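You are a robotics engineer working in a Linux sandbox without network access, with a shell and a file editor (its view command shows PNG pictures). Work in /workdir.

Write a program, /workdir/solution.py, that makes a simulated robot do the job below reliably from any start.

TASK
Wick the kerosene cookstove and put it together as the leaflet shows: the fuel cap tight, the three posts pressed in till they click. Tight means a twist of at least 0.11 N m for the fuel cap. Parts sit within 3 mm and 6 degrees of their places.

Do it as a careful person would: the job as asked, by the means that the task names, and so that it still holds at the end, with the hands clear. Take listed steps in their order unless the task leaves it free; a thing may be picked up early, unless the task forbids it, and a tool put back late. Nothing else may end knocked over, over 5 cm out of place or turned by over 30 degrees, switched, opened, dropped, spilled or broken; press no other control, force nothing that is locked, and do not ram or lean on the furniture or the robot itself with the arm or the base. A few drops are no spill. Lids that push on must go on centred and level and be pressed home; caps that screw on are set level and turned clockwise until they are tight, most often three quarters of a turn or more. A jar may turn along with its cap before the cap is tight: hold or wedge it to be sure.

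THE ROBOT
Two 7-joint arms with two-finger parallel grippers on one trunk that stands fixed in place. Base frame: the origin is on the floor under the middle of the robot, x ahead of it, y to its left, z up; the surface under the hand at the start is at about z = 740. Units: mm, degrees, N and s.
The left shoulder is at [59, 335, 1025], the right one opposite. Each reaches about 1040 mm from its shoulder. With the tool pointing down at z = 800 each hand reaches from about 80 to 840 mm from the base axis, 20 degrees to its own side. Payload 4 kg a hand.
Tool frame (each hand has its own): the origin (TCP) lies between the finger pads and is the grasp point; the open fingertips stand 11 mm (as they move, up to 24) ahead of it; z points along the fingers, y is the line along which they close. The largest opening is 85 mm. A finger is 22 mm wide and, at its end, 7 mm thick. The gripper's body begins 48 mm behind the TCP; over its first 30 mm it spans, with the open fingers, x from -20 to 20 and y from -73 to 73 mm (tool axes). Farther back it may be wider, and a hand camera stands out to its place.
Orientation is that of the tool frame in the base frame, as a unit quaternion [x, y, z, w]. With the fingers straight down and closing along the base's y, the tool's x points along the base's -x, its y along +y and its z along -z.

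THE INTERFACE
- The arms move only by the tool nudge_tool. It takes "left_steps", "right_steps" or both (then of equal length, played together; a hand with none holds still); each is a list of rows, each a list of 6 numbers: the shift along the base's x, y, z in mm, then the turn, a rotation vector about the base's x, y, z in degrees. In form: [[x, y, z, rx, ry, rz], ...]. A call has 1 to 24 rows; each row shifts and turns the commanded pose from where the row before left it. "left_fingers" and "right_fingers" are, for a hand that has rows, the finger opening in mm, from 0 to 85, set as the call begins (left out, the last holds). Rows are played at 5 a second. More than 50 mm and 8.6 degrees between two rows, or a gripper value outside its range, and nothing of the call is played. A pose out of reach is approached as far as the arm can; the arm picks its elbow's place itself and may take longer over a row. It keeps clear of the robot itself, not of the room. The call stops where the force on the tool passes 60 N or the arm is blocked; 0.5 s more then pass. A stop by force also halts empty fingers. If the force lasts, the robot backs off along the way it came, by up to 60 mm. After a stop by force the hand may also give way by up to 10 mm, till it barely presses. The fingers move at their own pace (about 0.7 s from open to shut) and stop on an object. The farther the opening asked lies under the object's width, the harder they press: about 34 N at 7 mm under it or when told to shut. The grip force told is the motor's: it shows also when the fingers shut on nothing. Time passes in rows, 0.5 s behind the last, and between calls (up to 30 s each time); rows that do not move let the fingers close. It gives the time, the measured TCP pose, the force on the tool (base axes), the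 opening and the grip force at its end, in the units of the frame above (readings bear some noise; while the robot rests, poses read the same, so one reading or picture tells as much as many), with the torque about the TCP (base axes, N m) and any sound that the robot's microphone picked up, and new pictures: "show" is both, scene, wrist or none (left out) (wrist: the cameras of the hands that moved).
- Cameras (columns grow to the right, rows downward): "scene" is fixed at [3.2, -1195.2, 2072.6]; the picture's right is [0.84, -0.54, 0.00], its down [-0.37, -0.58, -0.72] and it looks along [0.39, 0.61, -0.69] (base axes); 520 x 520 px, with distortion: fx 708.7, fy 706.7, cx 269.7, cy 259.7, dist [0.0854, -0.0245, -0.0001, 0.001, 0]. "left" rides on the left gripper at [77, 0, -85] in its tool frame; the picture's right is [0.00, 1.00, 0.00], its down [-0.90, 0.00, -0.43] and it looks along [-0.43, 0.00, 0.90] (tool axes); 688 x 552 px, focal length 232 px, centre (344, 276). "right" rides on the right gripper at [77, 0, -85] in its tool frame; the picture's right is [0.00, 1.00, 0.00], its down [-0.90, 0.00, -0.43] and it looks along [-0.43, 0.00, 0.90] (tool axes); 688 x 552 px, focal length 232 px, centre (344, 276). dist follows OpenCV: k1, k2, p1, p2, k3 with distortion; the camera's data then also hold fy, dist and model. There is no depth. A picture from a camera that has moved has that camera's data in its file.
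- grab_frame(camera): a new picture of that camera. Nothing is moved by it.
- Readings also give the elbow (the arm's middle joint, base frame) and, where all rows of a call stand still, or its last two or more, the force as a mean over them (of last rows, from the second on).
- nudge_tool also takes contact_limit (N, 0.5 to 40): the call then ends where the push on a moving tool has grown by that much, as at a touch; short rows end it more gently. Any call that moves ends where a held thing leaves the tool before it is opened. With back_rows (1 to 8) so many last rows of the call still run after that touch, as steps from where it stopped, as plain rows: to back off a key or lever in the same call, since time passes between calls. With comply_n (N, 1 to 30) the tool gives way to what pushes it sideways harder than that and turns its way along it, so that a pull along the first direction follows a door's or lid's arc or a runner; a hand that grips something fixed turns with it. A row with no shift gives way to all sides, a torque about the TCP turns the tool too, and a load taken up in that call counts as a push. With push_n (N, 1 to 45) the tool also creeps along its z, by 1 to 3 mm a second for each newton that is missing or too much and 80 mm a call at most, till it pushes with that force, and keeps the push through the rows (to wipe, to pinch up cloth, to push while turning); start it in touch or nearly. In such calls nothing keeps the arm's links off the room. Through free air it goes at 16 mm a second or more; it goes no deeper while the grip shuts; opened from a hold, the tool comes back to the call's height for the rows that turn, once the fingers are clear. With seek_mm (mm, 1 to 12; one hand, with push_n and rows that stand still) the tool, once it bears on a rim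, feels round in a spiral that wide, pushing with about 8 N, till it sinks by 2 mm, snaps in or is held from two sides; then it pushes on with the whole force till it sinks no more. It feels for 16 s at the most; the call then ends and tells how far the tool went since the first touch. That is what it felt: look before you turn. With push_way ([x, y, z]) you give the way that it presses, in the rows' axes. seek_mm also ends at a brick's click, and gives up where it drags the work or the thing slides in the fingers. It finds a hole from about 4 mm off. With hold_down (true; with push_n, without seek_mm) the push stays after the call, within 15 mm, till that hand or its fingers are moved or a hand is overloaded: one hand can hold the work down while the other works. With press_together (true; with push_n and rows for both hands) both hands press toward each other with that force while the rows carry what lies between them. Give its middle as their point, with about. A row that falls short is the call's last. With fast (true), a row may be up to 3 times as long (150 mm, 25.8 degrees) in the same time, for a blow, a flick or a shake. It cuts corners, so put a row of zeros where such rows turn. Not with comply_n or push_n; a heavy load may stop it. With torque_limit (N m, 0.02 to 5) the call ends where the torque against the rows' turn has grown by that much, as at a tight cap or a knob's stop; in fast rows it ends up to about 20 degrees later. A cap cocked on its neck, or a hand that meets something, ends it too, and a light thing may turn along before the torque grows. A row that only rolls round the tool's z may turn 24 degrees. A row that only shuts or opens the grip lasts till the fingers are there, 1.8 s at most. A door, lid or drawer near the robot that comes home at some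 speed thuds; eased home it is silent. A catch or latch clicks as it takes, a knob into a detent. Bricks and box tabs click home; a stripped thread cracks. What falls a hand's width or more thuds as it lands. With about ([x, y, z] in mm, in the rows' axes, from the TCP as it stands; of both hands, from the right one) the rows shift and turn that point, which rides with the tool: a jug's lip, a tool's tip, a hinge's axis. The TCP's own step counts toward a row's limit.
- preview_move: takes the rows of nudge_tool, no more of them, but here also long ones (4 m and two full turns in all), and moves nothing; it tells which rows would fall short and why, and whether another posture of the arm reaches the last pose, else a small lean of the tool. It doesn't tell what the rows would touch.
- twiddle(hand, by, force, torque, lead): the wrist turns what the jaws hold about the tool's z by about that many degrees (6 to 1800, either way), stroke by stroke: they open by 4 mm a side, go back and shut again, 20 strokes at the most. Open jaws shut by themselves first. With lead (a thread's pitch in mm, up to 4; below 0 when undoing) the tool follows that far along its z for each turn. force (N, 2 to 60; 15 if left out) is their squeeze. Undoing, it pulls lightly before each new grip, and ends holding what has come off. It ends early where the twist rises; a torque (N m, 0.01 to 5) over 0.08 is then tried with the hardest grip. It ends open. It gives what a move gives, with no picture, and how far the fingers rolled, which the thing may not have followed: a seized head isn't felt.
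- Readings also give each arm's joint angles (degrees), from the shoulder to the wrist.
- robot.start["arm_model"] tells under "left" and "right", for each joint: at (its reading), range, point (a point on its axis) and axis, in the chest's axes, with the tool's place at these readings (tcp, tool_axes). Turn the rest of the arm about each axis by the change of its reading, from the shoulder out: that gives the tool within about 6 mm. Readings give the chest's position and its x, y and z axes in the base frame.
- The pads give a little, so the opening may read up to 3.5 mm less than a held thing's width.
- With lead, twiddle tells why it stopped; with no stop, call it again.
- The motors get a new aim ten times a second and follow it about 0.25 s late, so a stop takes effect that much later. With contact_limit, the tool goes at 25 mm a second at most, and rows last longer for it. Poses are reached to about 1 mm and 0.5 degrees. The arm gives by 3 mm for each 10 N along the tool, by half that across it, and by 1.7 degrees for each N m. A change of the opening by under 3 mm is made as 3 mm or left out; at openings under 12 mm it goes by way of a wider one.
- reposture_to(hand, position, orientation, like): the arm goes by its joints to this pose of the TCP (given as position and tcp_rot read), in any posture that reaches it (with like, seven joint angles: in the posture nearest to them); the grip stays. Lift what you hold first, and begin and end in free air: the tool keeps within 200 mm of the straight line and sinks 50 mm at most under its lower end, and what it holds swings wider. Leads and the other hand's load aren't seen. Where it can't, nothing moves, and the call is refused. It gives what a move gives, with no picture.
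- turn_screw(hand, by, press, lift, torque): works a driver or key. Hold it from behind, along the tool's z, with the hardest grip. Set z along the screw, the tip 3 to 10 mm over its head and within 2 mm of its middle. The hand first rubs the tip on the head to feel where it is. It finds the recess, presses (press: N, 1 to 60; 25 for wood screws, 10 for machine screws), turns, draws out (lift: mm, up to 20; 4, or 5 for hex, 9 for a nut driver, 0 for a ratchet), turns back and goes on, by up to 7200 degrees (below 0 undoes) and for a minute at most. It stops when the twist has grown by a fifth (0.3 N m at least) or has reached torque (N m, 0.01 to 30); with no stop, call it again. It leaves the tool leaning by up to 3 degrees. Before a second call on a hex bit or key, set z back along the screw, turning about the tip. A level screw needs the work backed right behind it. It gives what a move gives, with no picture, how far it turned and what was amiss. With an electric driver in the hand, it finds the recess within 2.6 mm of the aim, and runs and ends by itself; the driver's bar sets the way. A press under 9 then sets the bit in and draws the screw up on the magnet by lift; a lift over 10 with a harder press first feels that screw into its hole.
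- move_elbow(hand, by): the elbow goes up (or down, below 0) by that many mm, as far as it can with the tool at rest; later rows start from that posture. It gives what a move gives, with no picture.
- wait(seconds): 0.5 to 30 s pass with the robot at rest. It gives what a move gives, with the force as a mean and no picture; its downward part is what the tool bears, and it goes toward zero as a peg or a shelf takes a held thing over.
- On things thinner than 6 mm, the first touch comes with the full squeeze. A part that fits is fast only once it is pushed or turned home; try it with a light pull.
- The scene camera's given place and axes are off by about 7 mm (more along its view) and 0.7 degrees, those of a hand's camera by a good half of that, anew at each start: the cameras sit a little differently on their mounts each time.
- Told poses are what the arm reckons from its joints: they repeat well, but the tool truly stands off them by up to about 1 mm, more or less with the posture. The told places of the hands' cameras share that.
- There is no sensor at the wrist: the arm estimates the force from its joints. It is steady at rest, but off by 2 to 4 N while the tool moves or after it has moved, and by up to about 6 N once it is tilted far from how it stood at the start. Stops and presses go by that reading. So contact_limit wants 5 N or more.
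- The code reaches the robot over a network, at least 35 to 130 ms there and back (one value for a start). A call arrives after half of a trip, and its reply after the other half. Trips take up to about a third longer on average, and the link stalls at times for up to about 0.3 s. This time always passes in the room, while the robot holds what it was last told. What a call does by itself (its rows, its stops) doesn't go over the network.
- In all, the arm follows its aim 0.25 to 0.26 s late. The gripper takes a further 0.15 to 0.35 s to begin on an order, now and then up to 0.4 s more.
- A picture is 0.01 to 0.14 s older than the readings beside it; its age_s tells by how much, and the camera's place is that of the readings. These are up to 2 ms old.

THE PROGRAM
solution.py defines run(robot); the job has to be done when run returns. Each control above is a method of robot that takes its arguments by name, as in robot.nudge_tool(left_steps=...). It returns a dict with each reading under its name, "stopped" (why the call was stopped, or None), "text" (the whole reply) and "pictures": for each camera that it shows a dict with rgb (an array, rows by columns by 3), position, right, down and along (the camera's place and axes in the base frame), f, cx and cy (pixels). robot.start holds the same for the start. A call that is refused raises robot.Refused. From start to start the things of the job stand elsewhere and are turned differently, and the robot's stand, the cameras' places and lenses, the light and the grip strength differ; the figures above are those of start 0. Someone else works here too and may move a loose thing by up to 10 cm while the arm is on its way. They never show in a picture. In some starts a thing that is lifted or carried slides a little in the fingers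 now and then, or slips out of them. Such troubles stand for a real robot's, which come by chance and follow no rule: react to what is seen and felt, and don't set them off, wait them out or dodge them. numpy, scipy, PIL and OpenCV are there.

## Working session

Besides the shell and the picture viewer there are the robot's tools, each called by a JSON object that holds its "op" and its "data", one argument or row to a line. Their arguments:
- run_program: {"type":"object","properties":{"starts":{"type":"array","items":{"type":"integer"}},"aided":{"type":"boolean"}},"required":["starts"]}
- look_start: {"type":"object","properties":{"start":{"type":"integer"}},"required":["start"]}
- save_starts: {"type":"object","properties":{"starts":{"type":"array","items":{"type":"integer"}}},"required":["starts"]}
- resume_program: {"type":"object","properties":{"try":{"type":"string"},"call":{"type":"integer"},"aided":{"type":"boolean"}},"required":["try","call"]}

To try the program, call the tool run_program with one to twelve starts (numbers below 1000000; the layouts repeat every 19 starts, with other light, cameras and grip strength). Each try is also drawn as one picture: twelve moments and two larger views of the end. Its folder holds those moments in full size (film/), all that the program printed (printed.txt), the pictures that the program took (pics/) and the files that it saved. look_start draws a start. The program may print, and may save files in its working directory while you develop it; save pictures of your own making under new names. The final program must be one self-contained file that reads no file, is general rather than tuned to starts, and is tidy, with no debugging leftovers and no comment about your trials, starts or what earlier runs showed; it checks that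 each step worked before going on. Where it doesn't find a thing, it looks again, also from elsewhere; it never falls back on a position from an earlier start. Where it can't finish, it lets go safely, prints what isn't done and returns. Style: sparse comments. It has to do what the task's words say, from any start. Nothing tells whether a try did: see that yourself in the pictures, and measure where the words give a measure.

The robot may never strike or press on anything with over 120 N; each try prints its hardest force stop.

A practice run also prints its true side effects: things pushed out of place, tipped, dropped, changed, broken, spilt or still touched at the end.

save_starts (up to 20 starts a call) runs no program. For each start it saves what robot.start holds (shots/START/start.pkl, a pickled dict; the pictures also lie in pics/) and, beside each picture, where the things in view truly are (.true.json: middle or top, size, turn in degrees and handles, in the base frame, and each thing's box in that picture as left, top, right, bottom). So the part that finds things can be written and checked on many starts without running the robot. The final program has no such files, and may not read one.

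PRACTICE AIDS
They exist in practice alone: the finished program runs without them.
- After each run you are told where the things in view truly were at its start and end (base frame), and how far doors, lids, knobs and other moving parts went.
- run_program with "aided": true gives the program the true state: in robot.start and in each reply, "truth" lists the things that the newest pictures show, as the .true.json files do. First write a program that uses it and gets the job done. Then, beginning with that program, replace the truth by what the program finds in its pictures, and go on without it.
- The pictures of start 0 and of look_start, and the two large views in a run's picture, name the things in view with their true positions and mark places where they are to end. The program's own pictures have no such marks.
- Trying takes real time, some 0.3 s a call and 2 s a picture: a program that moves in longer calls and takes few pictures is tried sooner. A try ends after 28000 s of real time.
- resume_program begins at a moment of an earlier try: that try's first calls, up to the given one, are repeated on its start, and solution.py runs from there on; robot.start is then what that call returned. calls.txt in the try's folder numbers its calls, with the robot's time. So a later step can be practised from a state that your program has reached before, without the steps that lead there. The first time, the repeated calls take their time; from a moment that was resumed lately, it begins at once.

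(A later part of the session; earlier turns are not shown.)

View /workdir/v/a.png

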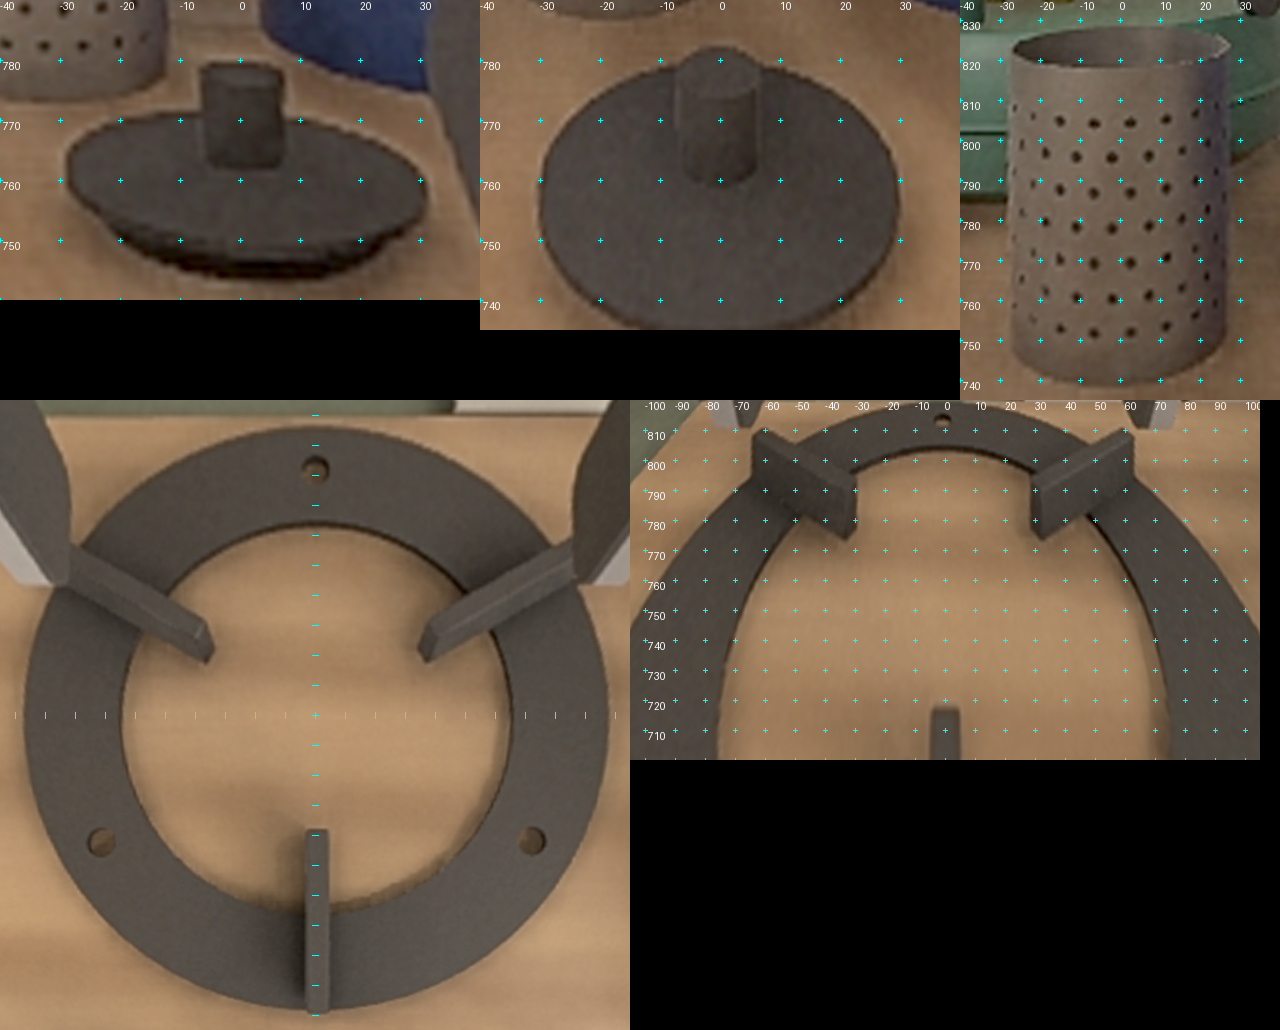

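```bash
cd /workdir; mkdir -p src; cat > src/a_geom.py <<'E'
"""Wicks and assembles the kerosene cookstove in the leaflet's order. Units: mm, degrees, N."""
from collections import namedtuple
from functools import cached_property

import cv2
import numpy as np
from scipy.spatial.transform import Rotation

X, Y, UP = np.eye(3)
SIDES = ("left", "right")


class Trouble(Exception):
    """A step did not come off."""


# ---------------------------------------------------------------- geometry

def norm(v):
    return np.linalg.norm(v, axis=-1)


def unit(v):
    v = np.asarray(v, float)
    return v / (norm(v)[..., None] + 1e-12)


def turn(rotvec):
    return cv2.Rodrigues(np.radians(np.asarray(rotvec, float)))[0]


def rotvec(R):
    return np.degrees(Rotation.from_matrix(R).as_rotvec())


def polar(radius, angle, z=0.0):
    a = np.radians(angle)
    return np.stack(np.broadcast_arrays(radius * np.cos(a), radius * np.sin(a), z), -1)


def bearing(v):
    return np.degrees(np.arctan2(v[1], v[0]))


def angle(a, b):
    return np.degrees(np.arccos(np.clip(unit(a) @ unit(b), -1, 1)))


def tool_axes(heading, tilt):
    """Fingers down, leaning by tilt toward heading, with the camera on the upper side."""
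    return turn(UP * heading) @ turn(-Y * tilt) @ np.diag([1.0, -1.0, -1.0])


class Pose:
    def __init__(self, p=(0, 0, 0), R=np.eye(3)):
        self.p, self.R = np.array(p, float), R

    def __call__(self, points):
        return np.asarray(points, float) @ self.R.T + self.p

    def __matmul__(self, other):
        return Pose(self(other.p), self.R @ other.R)

    def __add__(self, shift):
        return Pose(self.p + shift, self.R)

    @property
    def inv(self):
        return Pose(-self.p @ self.R, self.R.T)

    @property
    def axis(self):
        return self.R[:, 2]

    @property
    def tilt(self):
        return angle(self.axis, UP)

    def turned(self, rotation, about):
        Q = turn(rotation)
        return Pose(about + Q @ (self.p - about), Q @ self.R)

    def toward(self, other, share):
        Q = turn(share * rotvec(other.R @ self.R.T))
        return Pose(self.p + share * (other.p - self.p), Q @ self.R)


def spin(degrees):
    return Pose(R=turn(UP * degrees))


def along(foot, axis):
    """A pose with its origin at foot and its z along axis."""
    hinge = np.cross(UP, axis)
    return Pose(foot, turn(angle(axis, UP) * (unit(hinge) if norm(hinge) > 1e-6 else X)))


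# ---------------------------------------------------------------- the hand

def tip_reach(opening):
    """How far the fingertips stand ahead of the TCP."""
    return np.sqrt(57.15 ** 2 - (opening / 2 - 4.9) ** 2) - 33.1


def hand_boxes(opening):
    """The hand as boxes (x0, x1, y0, y1, z0, z1) in the tool frame, fingers first."""
    g, tip = opening / 2, tip_reach(opening)
    finger = [(-11, 11, g, g + 7.5, tip - 38, tip), (-7.5, 7.5, g, g + 13.5, tip - 44, tip - 6.5),
              (-14, 14, g + 1, g + 15, tip - 44, tip - 37)]
    levels = np.linspace(tip - 42, -66 - 0.5 * g, 4)
    inner, outer = np.linspace(g, 0, 4), np.linspace(g + 30, 63 + 0.22 * g, 4)
    for k in range(3):
        half = 16 + 2 * k
        finger.append((-half, half, inner[k + 1], max(outer[k:k + 2]), levels[k + 1], levels[k]))
    boxes = [b for x0, x1, y0, y1, z0, z1 in finger
             for b in ((x0, x1, y0, y1, z0, z1), (x0, x1, -y1, -y0, z0, z1))]
    return np.array(boxes + [(-16, 16, -30, 30, -100, -48), (-20, 20, -68, 68, -98, -64),
                             (-58, 40, -40, 40, -145, -82), (40, 104, -20, 20, -128, -76),
                             (-46, 84, -50, 50, -168, -138), (-47, 47, -47, 47, -350, -145)], float)


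def box_corners(box):
    return np.stack(np.meshgrid(box[:2], box[2:4], box[4:]), -1).reshape(-1, 3)


# ---------------------------------------------------------------- the parts

def circle(radius, z, centre=(0, 0, 0)):
    a = np.linspace(0, 360, int(np.clip(radius * 1.6, 14, 64)), endpoint=False)
    return polar(radius, a, z) + centre, polar(1, a + 90)


def line(a, b, spacing=4.0):
    a, b = np.array(a, float), np.array(b, float)
    n = int(np.clip(norm(b - a) / spacing, 3, 16))
    return a + np.outer((np.arange(n) + 0.5) / n, b - a), np.tile(unit(b - a), (n, 1))


def joined(edges):
    return tuple(np.concatenate(column) for column in zip(*edges))


class Shape:
    """A body turned about z from a profile of (radius, z) corners, plus any other edges and bulk."""

    def __init__(self, name, profile, colour=None, rims=None, edges=(), bulk=()):
        self.name, self.colour = name, colour
        profile = np.array(profile, float)
        self.faces = list(zip(profile[:-1], profile[1:]))
        self.edges = joined([circle(r, z) for r, z in (profile if rims is None else rims) if r] + list(edges))
        skin = list(bulk)
        for a, b in self.faces:
            for r, z in np.linspace(a, b, int(norm(b - a) / 5) + 2):
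                skin.append(polar(r, np.linspace(0, 360, int(r * 1.2) + 4, endpoint=False), z))
        self.skin = np.concatenate(skin)
        self.radius, self.height = profile[:, 0].max(), self.skin[:, 2].max()
        self.middle = UP * self.height / 2

    def outline(self, eye):
        """Points and tangents of the edges that show from eye, all in the shape's own frame."""
        edges = [self.edges]
        for (r0, z0), (r1, z1) in self.faces:
            if r0 == r1 and z1 - z0 > 9 and norm(eye[:2]) > 1.15 * r0:
                half = np.degrees(np.arccos(r0 / norm(eye[:2])))
                edges += [line(polar(r0, a, z0), polar(r0, a, z1)) for a in bearing(eye) + np.array([half, -half])]
        points, tangents = joined(edges)
        seen = ~self.hides(points, eye)
        return points[seen], tangents[seen]

    def hides(self, points, eye):
        d = eye - points
        near = 1.0 / norm(d)
        hidden = np.zeros(len(points), bool)
        (x, y, z), (dx, dy, dz) = points.T, d.T
        with np.errstate(all="ignore"):
            for (r0, z0), (r1, z1) in self.faces:
                if z0 == z1:
                    t = (z0 - z) / dz
                    r = np.hypot(x + t * dx, y + t * dy)
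                    hidden |= (t > near) & (t < 1) & (r > min(r0, r1)) & (r < max(r0, r1))
                    continue
                k = (r1 - r0) / (z1 - z0)
                r = r0 + k * (z - z0)
                a = dx * dx + dy * dy - (k * dz) ** 2
                b = x * dx + y * dy - r * k * dz
                root = np.sqrt(b * b - a * (x * x + y * y - r * r))
                for t in ((-b - root) / a, (-b + root) / a):
                    hidden |= (t > near) & (t < 1) & (np.abs(z + t * dz - (z0 + z1) / 2) < abs(z1 - z0) / 2)
        return hidden


TABLE_Z, BOARD_Z = 740.0, 752.0
# The stove's frame: its origin lies on the board under the burner, the filler neck toward -x.
TUBES = polar(36, np.arange(8) * 45, 95)
SOCKETS = polar(84, np.arange(3) * 120, 77.5)
NECK = np.array([-91, 0, 84.0])
TANK_TOP, PLATE_TOP, POST_SHOULDER = 60.0, 90.0, 124.0
LUGS = (60, 180, 300)


def pegs(tops, radius):
    return [polar(radius, np.arange(0, 360, 30), -d) + top for top in tops for d in range(0, 20, 4)]


def lug_edges():
    corners = [(38, -3.5, 24), (96, -3.5, 24), (96, 3.5, 24), (38, 3.5, 24), (38, -3.5, 24)]
    return [line(*spin(a)([p, q]), 7) for a in LUGS for p, q in zip(corners, corners[1:])]


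def lug_bulk():
    grid = np.stack(np.meshgrid(np.linspace(38, 96, 13), (-3.5, 3.5), np.linspace(4, 24, 5)), -1)
    return [spin(a)(grid.reshape(-1, 3)) for a in LUGS]


STOVE = Shape("stove", [(112, 8), (112, 50), (104, 60), (43, 60), (43, 87), (63, 87), (63, 90), (56, 90),
                        (53, 95), (50, 95), (48, 90), (26, 90), (22, 98), (0, 98)],
              rims=[(63, 90), (22, 98)],
              edges=[circle(6.5, 0, c) for c in TUBES] + [circle(r, 0, c) for c in SOCKETS for r in (6.5, 9.5)]
              + [circle(11.2, 0, NECK)],
              bulk=pegs(SOCKETS, 9.5) + pegs([NECK], 11) + pegs(TUBES, 6.5)
              + [polar(np.arange(60, 125, 4), -60, 74), *pegs([polar(122, -60, 88)], 10)])
CAP = Shape("fuel cap", [(0, 15), (11.5, 15), (11.5, 0), (15, 0), (15, 18), (0, 18)], "red",
            rims=[(11.5, 0), (15, 0), (15, 18)])
WICK = Shape("wick", [(0, 0), (3, 0), (4, 2.5), (4, 55.5), (3, 58), (0, 58)], "white", rims=[(3.4, 0.5), (3.4, 57.5)])
NARROW = Shape("narrow flame sleeve", [(28, 0), (28, 70)], "grey")
SPREADER = Shape("flame spreader", [(0, 0), (22, 0), (25, 7), (29.5, 7), (29.5, 9), (7, 9), (7, 25), (0, 25)],
                 "black", rims=[(22, 0), (29.5, 8.5), (7, 25)])
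WIDE = Shape("wide flame sleeve", [(46.5, 0), (46.5, 82)], "grey")
CASING = Shape("burner casing", [(58, 0), (58, 94)], "blue")
POST = Shape("stove post", [(0, 0), (3.3, 0), (4.5, 3), (4.5, 17), (6.9, 17), (6.9, 124), (3.5, 124), (3.5, 131),
                            (1.8, 136), (0, 136)], "steel", rims=[(3.5, 0.5), (6.9, 17), (6.9, 124), (2, 135.5)])
RING = Shape("pot ring", [(65, 0), (98, 0), (98, 4), (65, 4), (65, 0)], "black", rims=[(65, 2.5), (98, 2.5)],
             edges=lug_edges() + [circle(4.8, 3, c) for c in polar(84, np.arange(3) * 120)], bulk=lug_bulk())
HOLDERS = {WICK: Shape("wick holder", [(14, 0), (14, 23), (5.5, 23)]),
           POST: Shape("post holder", [(14, 0), (14, 16), (6, 16)])}
E
cat > src/b_view.py <<'E'


# ---------------------------------------------------------------- pictures

class View:
    """One picture. A hand camera's view has the tool's pose, and a mount that calibration corrects."""

    def __init__(self, picture, arm=None):
        self.rgb, self.arm = picture["rgb"], arm
        self.focal = np.array([picture["f"], picture.get("fy", picture["f"])])
        self.centre = np.array([picture["cx"], picture["cy"]])
        self.dist = picture.get("dist")
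        self.told = Pose(picture["position"], np.c_[picture["right"], picture["down"], picture["along"]])
        self.tool, self.opening = (arm.pose, arm.opening) if arm else (None, None)
        self.screens = []

    @property
    def camera(self):
        return self.tool @ self.arm.mount if self.arm else self.told

    def pixels(self, q):
        """Where points given in the camera's frame show."""
        xy = q[..., :2] / np.maximum(q[..., 2:], 1.0)
        if self.dist is not None:
            r2 = np.minimum((xy ** 2).sum(-1, keepdims=True), 1.0)
            xy = xy * (1 + self.dist[0] * r2 + self.dist[1] * r2 ** 2)
        return xy * self.focal + self.centre

    def project(self, points):
        return self.pixels(self.camera.inv(points))

    @cached_property
    def image(self):
        return cv2.GaussianBlur(self.rgb.astype(np.float32), (0, 0), 0.6)

    @cached_property
    def free(self):
        """1 where the own gripper is not in the way."""
        mask = np.ones(self.rgb.shape[:2], np.uint8)
        mask[:2] = mask[-2:] = mask[:, :2] = mask[:, -2:] = 0
        if self.arm:
            for box in hand_boxes(self.opening)[:14]:
                corners = self.pixels(self.arm.mount.inv(box_corners(box)))
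                cv2.fillConvexPoly(mask, cv2.convexHull(np.rint(corners).astype(np.int32)), 0)
        return cv2.erode(mask, np.ones((3, 3), np.uint8)).astype(np.float32)


def sample(image, uv):
    """The image at any array of pixel places; 0 outside it."""
    flat = np.clip(uv, -9, 2000).reshape(-1, 2).astype(np.float32)
    rows = -(-max(len(flat), 1) // 1024)
    grid = np.resize(flat, (rows, 1024, 2)) if len(flat) else np.zeros((1, 1, 2), np.float32)
    values = cv2.remap(image, grid, None, cv2.INTER_LINEAR)
    return values.reshape((-1,) + image.shape[2:])[:len(flat)].reshape(uv.shape[:-1] + image.shape[2:])


# ---------------------------------------------------------------- fitting shapes to edges

Match = namedtuple("Match", "points normals found weights")
Fit = namedtuple("Fit", "pose support count")


def match_edges(view, shape, seen, reach):
    """Looks for the picture's edge across each point of the shape's outline; seen is its pose to the camera."""
    points, tangents = shape.outline(seen.inv.p)
    q = seen(points)
    uv = view.pixels(q)
    keep = q[:, 2] > 20
    if shape.name != "fingers":
        keep &= sample(view.free, uv) > 0.99
    for other, pose in view.screens:
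        if other is not shape:
            to_other = pose.inv @ view.camera
            keep &= ~other.hides(to_other(q), to_other.p)
    points, uv = points[keep], uv[keep]
    run = unit(view.pixels(seen(points + 0.5 * tangents[keep])) - uv)
    normals = run[:, ::-1] * (1, -1)
    steps = np.arange(-np.ceil(2 * reach) - 4, np.ceil(2 * reach) + 5) / 2
    spots = uv[:, None] + normals[:, None] * steps[:, None]
    strip = sum(sample(view.image, spots + k * run[:, None]) for k in (-1, 0, 1)) / 3
    level = (strip[:, 6:] + strip[:, :-6]).mean(-1) / 2 + 25
    slope = norm(strip[:, 4:-2] - strip[:, 2:-4])
    before, at, after = slope[:, :-2], slope[:, 1:-1], slope[:, 2:]
    contrast = np.clip((at - 2.0) / level[:, 1:-1] / 0.12, 0, None)
    strength = np.where((at >= before) & (at > after), contrast / np.sqrt(1 + contrast ** 2), 0)
    if shape.name != "fingers":
        strength *= sample(view.free, spots[:, 4:-4]) > 0.5
    steps = steps[4:-4]
    best = np.arange(len(uv)), np.argmax(strength * np.exp(-0.5 * (steps / reach) ** 2), 1)
    bend = np.minimum(before[best] - 2 * at[best] + after[best], -1e-6)
    offset = steps[best[1]] + np.clip(0.25 * (before[best] - after[best]) / bend, -0.25, 0.25)
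    return Match(points, normals, uv + normals * offset[:, None], strength[best])


def misses(view, match, seen):
    return ((view.pixels(seen(match.points)) - match.found) * match.normals).sum(1)


def solve(layout, spreads, reaches):
    """Finds the parameters for which the (view, shape, pose to camera) terms of layout lie on edges."""
    spreads = np.array(spreads, float)
    x = np.zeros(len(spreads))
    for reach in reaches:
        matches = [match_edges(*term, reach) for term in layout(x)]
        weights = np.concatenate([m.weights for m in matches])

        def residuals(at):
            return np.concatenate([misses(view, m, seen) for (view, _, seen), m in zip(layout(at), matches)])

        r = residuals(x)
        J = np.stack([(residuals(x + 0.05 * e) - r) / 0.05 for e in np.eye(len(x))], 1)
        step = np.zeros(len(x))
        for scale in (0.7 * reach, 0.4 * reach, 0.3 * reach):
            w = weights / (1 + ((r + J @ step) / scale) ** 2) ** 2 / max(1.0, 0.4 * reach) ** 2
            step = -np.linalg.solve(J.T @ (J * w[:, None]) + np.diag(spreads ** -2), J.T @ (w * r) + x / spreads ** 2)
        x = x + step
    return x


def support(shape, pose, views):
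    """The share of the visible outline that lies on edges, and how many of its points are visible."""
    hits = []
    for view in views:
        seen = view.camera.inv @ pose
        match = match_edges(view, shape, seen, 1.5)
        hits.append(match.weights * np.exp(-0.5 * (misses(view, match, seen) / 0.8) ** 2))
    hits = np.concatenate(hits)
    return hits.sum() / (len(hits) + 5), len(hits)


def fit(shape, pose, views, spreads, reaches=(6, 4, 3, 2, 1.5), axes=np.eye(3), about=None):
    """Refines a pose; spreads are the shifts along and the turns about the axes that it may take."""
    spreads = np.array(spreads, float)
    loose = spreads > 0
    about = pose(shape.middle) if about is None else about
    cameras = [view.camera.inv for view in views]

    def posed(x):
        change = np.zeros(6)
        change[loose] = x
        return pose.turned(axes @ change[3:], about) + axes @ change[:3]

    def layout(x):
        now = posed(x)
        return [(view, shape, camera @ now) for view, camera in zip(views, cameras)]

    best = posed(solve(layout, spreads[loose], reaches))
    return Fit(best, *support(shape, best, views))


class Fingers:
    """The fingertips' edges that the own camera sees against the background."""
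    name = "fingers"

    def __init__(self, opening):
        g, tip = opening / 2, tip_reach(opening)
        self.edges = joined([line((x0, s * y0, z0), (x1, s * y1, z1), 1.5) for s in (1, -1)
                             for x0, y0, z0, x1, y1, z1 in ((11, g + 1, tip, 11, g + 6.5, tip),
                                                            (9, g, tip, -9, g, tip),
                                                            (-11, g, tip - 3, -11, g, tip - 24),
                                                            (11, g + 7.5, tip - 1, 11, g + 7.5, tip - 30))])

    def outline(self, eye):
        return self.edges


def calibrate(arm, stove, views, reaches=(5, 4, 3, 2, 1.5, 1.5)):
    """Corrects the camera's mount from views of the stove and of the own fingers. Gives the stove's pose."""
    fingers = Fingers(views[0].opening)

    def unpack(x):
        return arm.mount @ Pose(x[:3], turn(x[3:6])), stove @ Pose(x[6:9], turn(UP * x[9]))

    def layout(x):
        mount, place = unpack(x)
        terms = [(view, STOVE, ((view.tool + x[10 + 3 * k:13 + 3 * k]) @ mount).inv @ place)
                 for k, view in enumerate(views)]
        return terms + [(view, fingers, mount.inv) for view in views]

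    arm.mount, stove = unpack(solve(layout, [5] * 3 + [0.5] * 3 + [9] * 4 + [0.15] * 3 * len(views), reaches))
    return stove
E
cat > off.py <<'E'
import pickle,glob,time
from PIL import Image,ImageDraw
for _f in sorted(glob.glob('/workdir/src/[a-y]_*.py')): exec(compile(open(_f).read(),_f,'exec'))
def load(f): return pickle.load(open(f,'rb'))
M0=Pose((77,0,-85),np.c_[Y,unit([-.903,0,-.43]),unit([-.43,0,.903])])
class FA:
    def __init__(s,side): s.side=side; s.mount=M0
def oldview(f,arm,told=False):
    p=load(f); st=p['st']; h=arm.side
    arm.pose=Pose(st[h+'_position'],Rotation.from_quat(st[h+'_tcp_rot']).as_matrix()); arm.opening=st[h+'_opening']
    v=View(p,arm)
    if told: v.tool=v.told@M0.inv
    return v
def draw(view,items,box=None,S=3,pad=25,mask=False):
    pts=[]
    for shape,pose in items:
        seen=view.camera.inv@pose; m=match_edges(view,shape,seen,1.5)
        uv=view.pixels(seen(m.points)); ok=m.weights*np.exp(-.5*(misses(view,m,seen)/.8)**2)
        pts+=list(zip(uv,ok))
    if box is None:
        U=np.array([u for u,_ in pts]) if pts else np.array([[300,250],[400,350]]); box=(*np.floor(U.min(0)-pad).astype(int),*np.ceil(U.max(0)+pad).astype(int))
    if S<0: S=-S/max(box[2]-box[0],box[3]-box[1])
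    rgb=(255*(view.rgb/255.)**.75).astype(np.uint8)
    if mask: rgb[view.free<.5,2]=140
    im=Image.fromarray(rgb).crop(box); im=im.resize((int(im.width*S),int(im.height*S)),Image.BICUBIC); d=ImageDraw.Draw(im)
    for u,ok in pts:
        x,y=(u+.5-box[:2])*S; d.ellipse([x-1,y-1,x+1,y+1],fill=(0,255,255) if ok>.4 else (255,0,255))
    return im
def cat(ims,f='v/a.png',cols=1):
    rows=[ims[i:i+cols] for i in range(0,len(ims),cols)]
    M=Image.new('RGB',(max(sum(i.width for i in r) for r in rows),sum(max(i.height for i in r) for r in rows))); y=0
    for r in rows:
        x=0
        for i in r: M.paste(i,(x,y)); x+=i.width
        y+=max(i.height for i in r)
    M.save(f)
def fmt(P): return f'{P.p.round(1)} ax{P.axis.round(3)} yaw{bearing(P.R[:,0]):.1f}'
E
cat > t1.py <<'E'
from off import *
ims=[]
for h,told in (('right',0),('right',1),('left',0),('left',1)):
    a=FA(h); V=[oldview(f'runs/005_start9/{h[0]}{k}.pkl',a,told) for k in (0,1,2,3,4,5,7,8)]
    c=load(f'c9{h[0]}.pkl'); a.mount=M0@Pose(c[:3],turn(c[3:6]))
    t=time.time(); S=calibrate(a,Pose((625,-10,752)),V,(2,2,1.5,1.5)); d=M0.inv@a.mount
    print(h,told,d.p.round(2),rotvec(d.R).round(2),fmt(S),time.time()-t,[round(support(STOVE,S,[v])[0],2) for v in V])
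    F=np.array([fit(STOVE,S,[v],(9,9,9,0,0,0),(2,1.5)).pose.p-S.p for v in V]); print(F.std(0).round(2))
    if not told: ims+=[draw(V[2],[(STOVE,S),(Fingers(85.2),V[2].tool)],(210,130,490,420),2.5),draw(V[3],[(Fingers(85.2),V[3].tool)],(210,300,310,400),7)]
cat(ims,cols=2)
E
python3 t1.py
```

```text
right 0 [-0.09 -3.54 -6.16] [-0.41 -0.12  0.15] [625.1  -9.8 751.1] ax[0. 0. 1.] yaw-0.0 0.1761612892150879 [np.float64(0.68), np.float64(0.7), np.float64(0.68), np.float64(0.7), np.float64(0.71), np.float64(0.71), np.float64(0.7), np.float64(0.7)]
[0.2 0.2 0.7]
right 1 [ 0.09 -3.48 -6.19] [-0.37 -0.17  0.23] [624.8  -9.2 751.4] ax[0. 0. 1.] yaw-0.0 0.12081313133239746 [np.float64(0.68), np.float64(0.69), np.float64(0.69), np.float64(0.61), np.float64(0.71), np.float64(0.71), np.float64(0.66), np.float64(0.69)]
[0.28 0.25 0.65]
left 0 [1.12 3.38 1.11] [0.13 0.02 0.55] [624.9 -10.4 750.9] ax[0. 0. 1.] yaw-0.3 0.12211441993713379 [np.float64(0.63), np.float64(0.68), np.float64(0.56), np.float64(0.56), np.float64(0.63), np.float64(0.65), np.float64(0.66), np.float64(0.7)]
[0.29 0.2  0.78]
left 1 [1.26 3.56 0.97] [ 0.22 -0.05  0.56] [624.7 -10.5 750.5] ax[0. 0. 1.] yaw-0.3 0.11692070960998535 [np.float64(0.63), np.float64(0.65), np.float64(0.58), np.float64(0.55), np.float64(0.62), np.float64(0.65), np.float64(0.65), np.float64(0.7)]
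[0.32 0.18 0.64]
```

View /workdir/v/a.png

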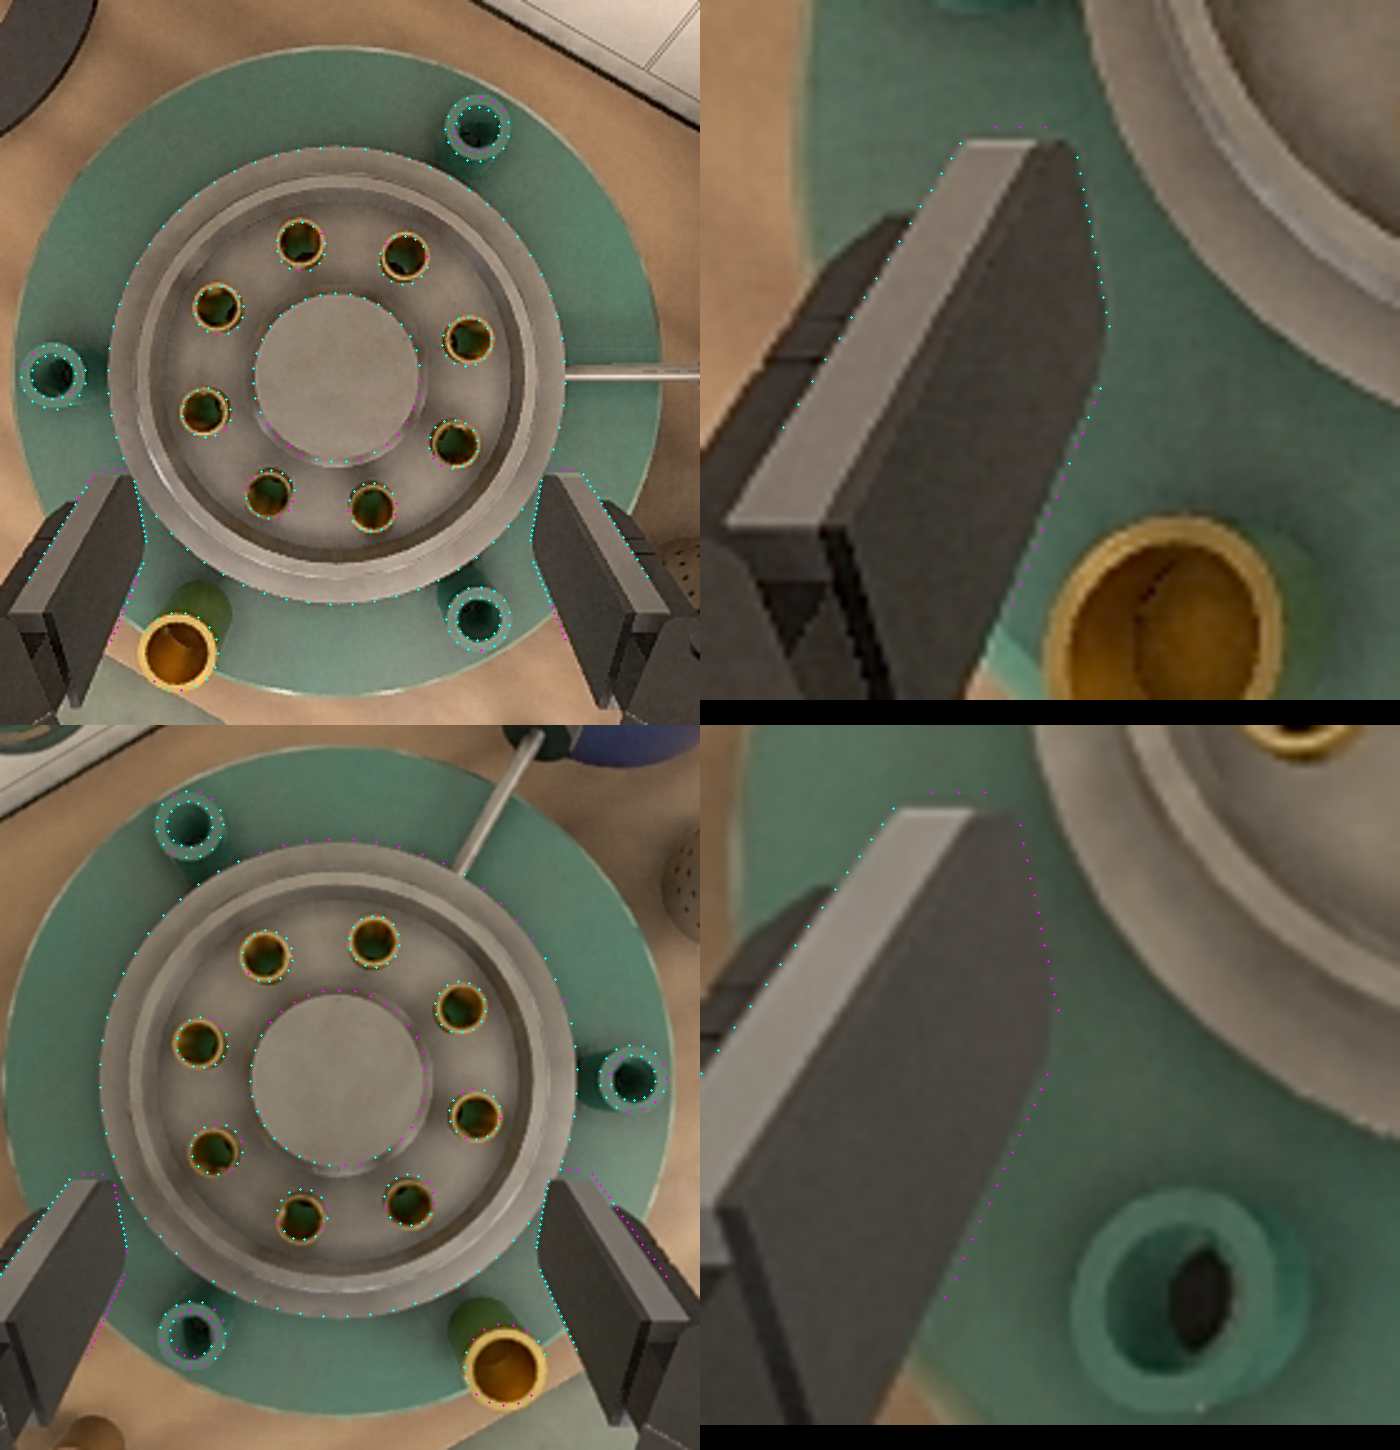

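```bash
cd /workdir; ls -la; ls src runs; cat src/a_geom.py
```

```text
total 104
drwxr-xr-x  8 agent agent 4096 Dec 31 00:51 .
drwxr-xr-x 22 root  root  4096 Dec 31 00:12 ..
-rw-r--r--  1 agent agent  196 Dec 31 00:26 c9.pkl
-rw-r--r--  1 agent agent  268 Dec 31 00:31 c9l.pkl
-rw-r--r--  1 agent agent  268 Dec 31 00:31 c9r.pkl
-rw-r--r--  1 agent agent 1638 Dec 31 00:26 fit0.py
-rw-r--r--  1 agent agent 2245 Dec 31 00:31 fit1.py
-rw-r--r--  1 agent agent  642 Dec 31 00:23 geo.py
-rw-r--r--  1 agent agent 1524 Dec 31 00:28 kin.py
-rw-r--r--  1 agent agent 1485 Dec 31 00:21 lib0.py
-rw-r--r--  1 agent agent 3705 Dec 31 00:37 lib1.py
-rw-r--r--  1 agent agent 2580 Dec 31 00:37 m.py
-rw-r--r--  1 agent agent  698 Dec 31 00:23 mont.py
-rw-r--r--  1 agent agent 1867 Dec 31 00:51 off.py
-rw-r--r--  1 agent agent 1032 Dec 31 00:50 p2.py
drwxr-xr-x  2 agent agent 4096 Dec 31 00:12 pics
-rw-r--r--  1 agent agent 2069 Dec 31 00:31 prof.py
drwxr-xr-x  8 agent agent 4096 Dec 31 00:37 runs
drwxr-xr-x 21 agent agent 4096 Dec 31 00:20 shots
-rw-r--r--  1 agent agent 6285 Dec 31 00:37 solution.py
drwxr-xr-x  2 agent agent 4096 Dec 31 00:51 src
drwxr-xr-x  3 agent agent 4096 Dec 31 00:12 start0
-rw-r--r--  1 agent agent  728 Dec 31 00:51 t1.py
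-rw-r--r--  1 agent agent  677 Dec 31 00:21 tr.py
drwxr-xr-x  2 agent agent 4096 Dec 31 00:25 v
runs:
002_start1
003_start0
004_start9
005_start9
006_start9
007_start9

src:
a_geom.py
b_view.py
"""Wicks and assembles the kerosene cookstove in the leaflet's order. Units: mm, degrees, N."""
from collections import namedtuple
from functools import cached_property

import cv2
import numpy as np
from scipy.spatial.transform import Rotation

X, Y, UP = np.eye(3)
SIDES = ("left", "right")


class Trouble(Exception):
    """A step did not come off."""


# ---------------------------------------------------------------- geometry

def norm(v):
    return np.linalg.norm(v, axis=-1)


def unit(v):
    v = np.asarray(v, float)
    return v / (norm(v)[..., None] + 1e-12)


def turn(rotvec):
    return cv2.Rodrigues(np.radians(np.asarray(rotvec, float)))[0]


def rotvec(R):
    return np.degrees(Rotation.from_matrix(R).as_rotvec())


def polar(radius, angle, z=0.0):
    a = np.radians(angle)
    return np.stack(np.broadcast_arrays(radius * np.cos(a), radius * np.sin(a), z), -1)


def bearing(v):
    return np.degrees(np.arctan2(v[1], v[0]))


def angle(a, b):
    return np.degrees(np.arccos(np.clip(unit(a) @ unit(b), -1, 1)))


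def tool_axes(heading, tilt):
    """Fingers down, leaning by tilt toward heading, with the camera on the upper side."""
    return turn(UP * heading) @ turn(-Y * tilt) @ np.diag([1.0, -1.0, -1.0])


class Pose:
    def __init__(self, p=(0, 0, 0), R=np.eye(3)):
        self.p, self.R = np.array(p, float), R

    def __call__(self, points):
        return np.asarray(points, float) @ self.R.T + self.p

    def __matmul__(self, other):
        return Pose(self(other.p), self.R @ other.R)

    def __add__(self, shift):
        return Pose(self.p + shift, self.R)

    @property
    def inv(self):
        return Pose(-self.p @ self.R, self.R.T)

    @property
    def axis(self):
        return self.R[:, 2]

    @property
    def tilt(self):
        return angle(self.axis, UP)

    def turned(self, rotation, about):
        Q = turn(rotation)
        return Pose(about + Q @ (self.p - about), Q @ self.R)

    def toward(self, other, share):
        Q = turn(share * rotvec(other.R @ self.R.T))
        return Pose(self.p + share * (other.p - self.p), Q @ self.R)


def spin(degrees):
    return Pose(R=turn(UP * degrees))


def along(foot, axis):
    """A pose with its origin at foot and its z along axis."""
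    hinge = np.cross(UP, axis)
    return Pose(foot, turn(angle(axis, UP) * (unit(hinge) if norm(hinge) > 1e-6 else X)))


# ---------------------------------------------------------------- the hand

def tip_reach(opening):
    """How far the fingertips stand ahead of the TCP."""
    return np.sqrt(57.15 ** 2 - (opening / 2 - 4.9) ** 2) - 33.1


def hand_boxes(opening):
    """The hand as boxes (x0, x1, y0, y1, z0, z1) in the tool frame, fingers first."""
    g, tip = opening / 2, tip_reach(opening)
    finger = [(-11, 11, g, g + 7.5, tip - 38, tip), (-7.5, 7.5, g, g + 13.5, tip - 44, tip - 6.5),
              (-14, 14, g + 1, g + 15, tip - 44, tip - 37)]
    levels = np.linspace(tip - 42, -66 - 0.5 * g, 4)
    inner, outer = np.linspace(g, 0, 4), np.linspace(g + 30, 63 + 0.22 * g, 4)
    for k in range(3):
        half = 16 + 2 * k
        finger.append((-half, half, inner[k + 1], max(outer[k:k + 2]), levels[k + 1], levels[k]))
    boxes = [b for x0, x1, y0, y1, z0, z1 in finger
             for b in ((x0, x1, y0, y1, z0, z1), (x0, x1, -y1, -y0, z0, z1))]
    return np.array(boxes + [(-16, 16, -30, 30, -100, -48), (-20, 20, -68, 68, -98, -64),
                             (-58, 40, -40, 40, -145, -82), (40, 104, -20, 20, -128, -76),
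                             (-46, 84, -50, 50, -168, -138), (-47, 47, -47, 47, -350, -145)], float)


def box_corners(box):
    return np.stack(np.meshgrid(box[:2], box[2:4], box[4:]), -1).reshape(-1, 3)


# ---------------------------------------------------------------- the parts

def circle(radius, z, centre=(0, 0, 0)):
    a = np.linspace(0, 360, int(np.clip(radius * 1.6, 14, 64)), endpoint=False)
    return polar(radius, a, z) + centre, polar(1, a + 90)


def line(a, b, spacing=4.0):
    a, b = np.array(a, float), np.array(b, float)
    n = int(np.clip(norm(b - a) / spacing, 3, 16))
    return a + np.outer((np.arange(n) + 0.5) / n, b - a), np.tile(unit(b - a), (n, 1))


def joined(edges):
    return tuple(np.concatenate(column) for column in zip(*edges))


class Shape:
    """A body turned about z from a profile of (radius, z) corners, plus any other edges and bulk."""

    def __init__(self, name, profile, colour=None, rims=None, edges=(), bulk=()):
        self.name, self.colour = name, colour
        profile = np.array(profile, float)
        self.faces = list(zip(profile[:-1], profile[1:]))
        self.edges = joined([circle(r, z) for r, z in (profile if rims is None else rims) if r] + list(edges))
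        skin = list(bulk)
        for a, b in self.faces:
            for r, z in np.linspace(a, b, int(norm(b - a) / 5) + 2):
                skin.append(polar(r, np.linspace(0, 360, int(r * 1.2) + 4, endpoint=False), z))
        self.skin = np.concatenate(skin)
        self.radius, self.height = profile[:, 0].max(), self.skin[:, 2].max()
        self.middle = UP * self.height / 2

    def outline(self, eye):
        """Points and tangents of the edges that show from eye, all in the shape's own frame."""
        edges = [self.edges]
        for (r0, z0), (r1, z1) in self.faces:
            if r0 == r1 and z1 - z0 > 9 and norm(eye[:2]) > 1.15 * r0:
                half = np.degrees(np.arccos(r0 / norm(eye[:2])))
                edges += [line(polar(r0, a, z0), polar(r0, a, z1)) for a in bearing(eye) + np.array([half, -half])]
        points, tangents = joined(edges)
        seen = ~self.hides(points, eye)
        return points[seen], tangents[seen]

    def hides(self, points, eye):
        d = eye - points
        near = 1.0 / norm(d)
        hidden = np.zeros(len(points), bool)
        (x, y, z), (dx, dy, dz) = points.T, d.T
        with np.errstate(all="ignore"):
            for (r0, z0), (r1, z1) in self.faces:
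                if z0 == z1:
                    t = (z0 - z) / dz
                    r = np.hypot(x + t * dx, y + t * dy)
                    hidden |= (t > near) & (t < 1) & (r > min(r0, r1)) & (r < max(r0, r1))
                    continue
                k = (r1 - r0) / (z1 - z0)
                r = r0 + k * (z - z0)
                a = dx * dx + dy * dy - (k * dz) ** 2
                b = x * dx + y * dy - r * k * dz
                root = np.sqrt(b * b - a * (x * x + y * y - r * r))
                for t in ((-b - root) / a, (-b + root) / a):
                    hidden |= (t > near) & (t < 1) & (np.abs(z + t * dz - (z0 + z1) / 2) < abs(z1 - z0) / 2)
        return hidden


TABLE_Z, BOARD_Z = 740.0, 752.0
# The stove's frame: its origin lies on the board under the burner, the filler neck toward -x.
TUBES = polar(36, np.arange(8) * 45, 95)
SOCKETS = polar(84, np.arange(3) * 120, 77.5)
NECK = np.array([-91, 0, 84.0])
TANK_TOP, PLATE_TOP, POST_SHOULDER = 60.0, 90.0, 124.0
LUGS = (60, 180, 300)


def pegs(tops, radius):
    return [polar(radius, np.arange(0, 360, 30), -d) + top for top in tops for d in range(0, 20, 4)]


def lug_edges():
    corners = [(38, -3.5, 24), (96, -3.5, 24), (96, 3.5, 24), (38, 3.5, 24), (38, -3.5, 24)]
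    return [line(*spin(a)([p, q]), 7) for a in LUGS for p, q in zip(corners, corners[1:])]


def lug_bulk():
    grid = np.stack(np.meshgrid(np.linspace(38, 96, 13), (-3.5, 3.5), np.linspace(4, 24, 5)), -1)
    return [spin(a)(grid.reshape(-1, 3)) for a in LUGS]


STOVE = Shape("stove", [(112, 8), (112, 50), (104, 60), (43, 60), (43, 87), (63, 87), (63, 90), (56, 90),
                        (53, 95), (50, 95), (48, 90), (26, 90), (22, 98), (0, 98)],
              rims=[(63, 90), (22, 98)],
              edges=[circle(6.5, 0, c) for c in TUBES] + [circle(r, 0, c) for c in SOCKETS for r in (6.5, 9.5)]
              + [circle(11.2, 0, NECK)],
              bulk=pegs(SOCKETS, 9.5) + pegs([NECK], 11) + pegs(TUBES, 6.5)
              + [polar(np.arange(60, 125, 4), -60, 74), *pegs([polar(122, -60, 88)], 10)])
CAP = Shape("fuel cap", [(0, 15), (11.5, 15), (11.5, 0), (15, 0), (15, 18), (0, 18)], "red",
            rims=[(11.5, 0), (15, 0), (15, 18)])
WICK = Shape("wick", [(0, 0), (3, 0), (4, 2.5), (4, 55.5), (3, 58), (0, 58)], "white", rims=[(3.4, 0.5), (3.4, 57.5)])
NARROW = Shape("narrow flame sleeve", [(28, 0), (28, 70)], "grey")
SPREADER = Shape("flame spreader", [(0, 0), (22, 0), (25, 7), (29.5, 7), (29.5, 9), (7, 9), (7, 25), (0, 25)],
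                 "black", rims=[(22, 0), (29.5, 8.5), (7, 25)])
WIDE = Shape("wide flame sleeve", [(46.5, 0), (46.5, 82)], "grey")
CASING = Shape("burner casing", [(58, 0), (58, 94)], "blue")
POST = Shape("stove post", [(0, 0), (3.3, 0), (4.5, 3), (4.5, 17), (6.9, 17), (6.9, 124), (3.5, 124), (3.5, 131),
                            (1.8, 136), (0, 136)], "steel", rims=[(3.5, 0.5), (6.9, 17), (6.9, 124), (2, 135.5)])
RING = Shape("pot ring", [(65, 0), (98, 0), (98, 4), (65, 4), (65, 0)], "black", rims=[(65, 2.5), (98, 2.5)],
             edges=lug_edges() + [circle(4.8, 3, c) for c in polar(84, np.arange(3) * 120)], bulk=lug_bulk())
HOLDERS = {WICK: Shape("wick holder", [(14, 0), (14, 23), (5.5, 23)]),
           POST: Shape("post holder", [(14, 0), (14, 16), (6, 16)])}
```

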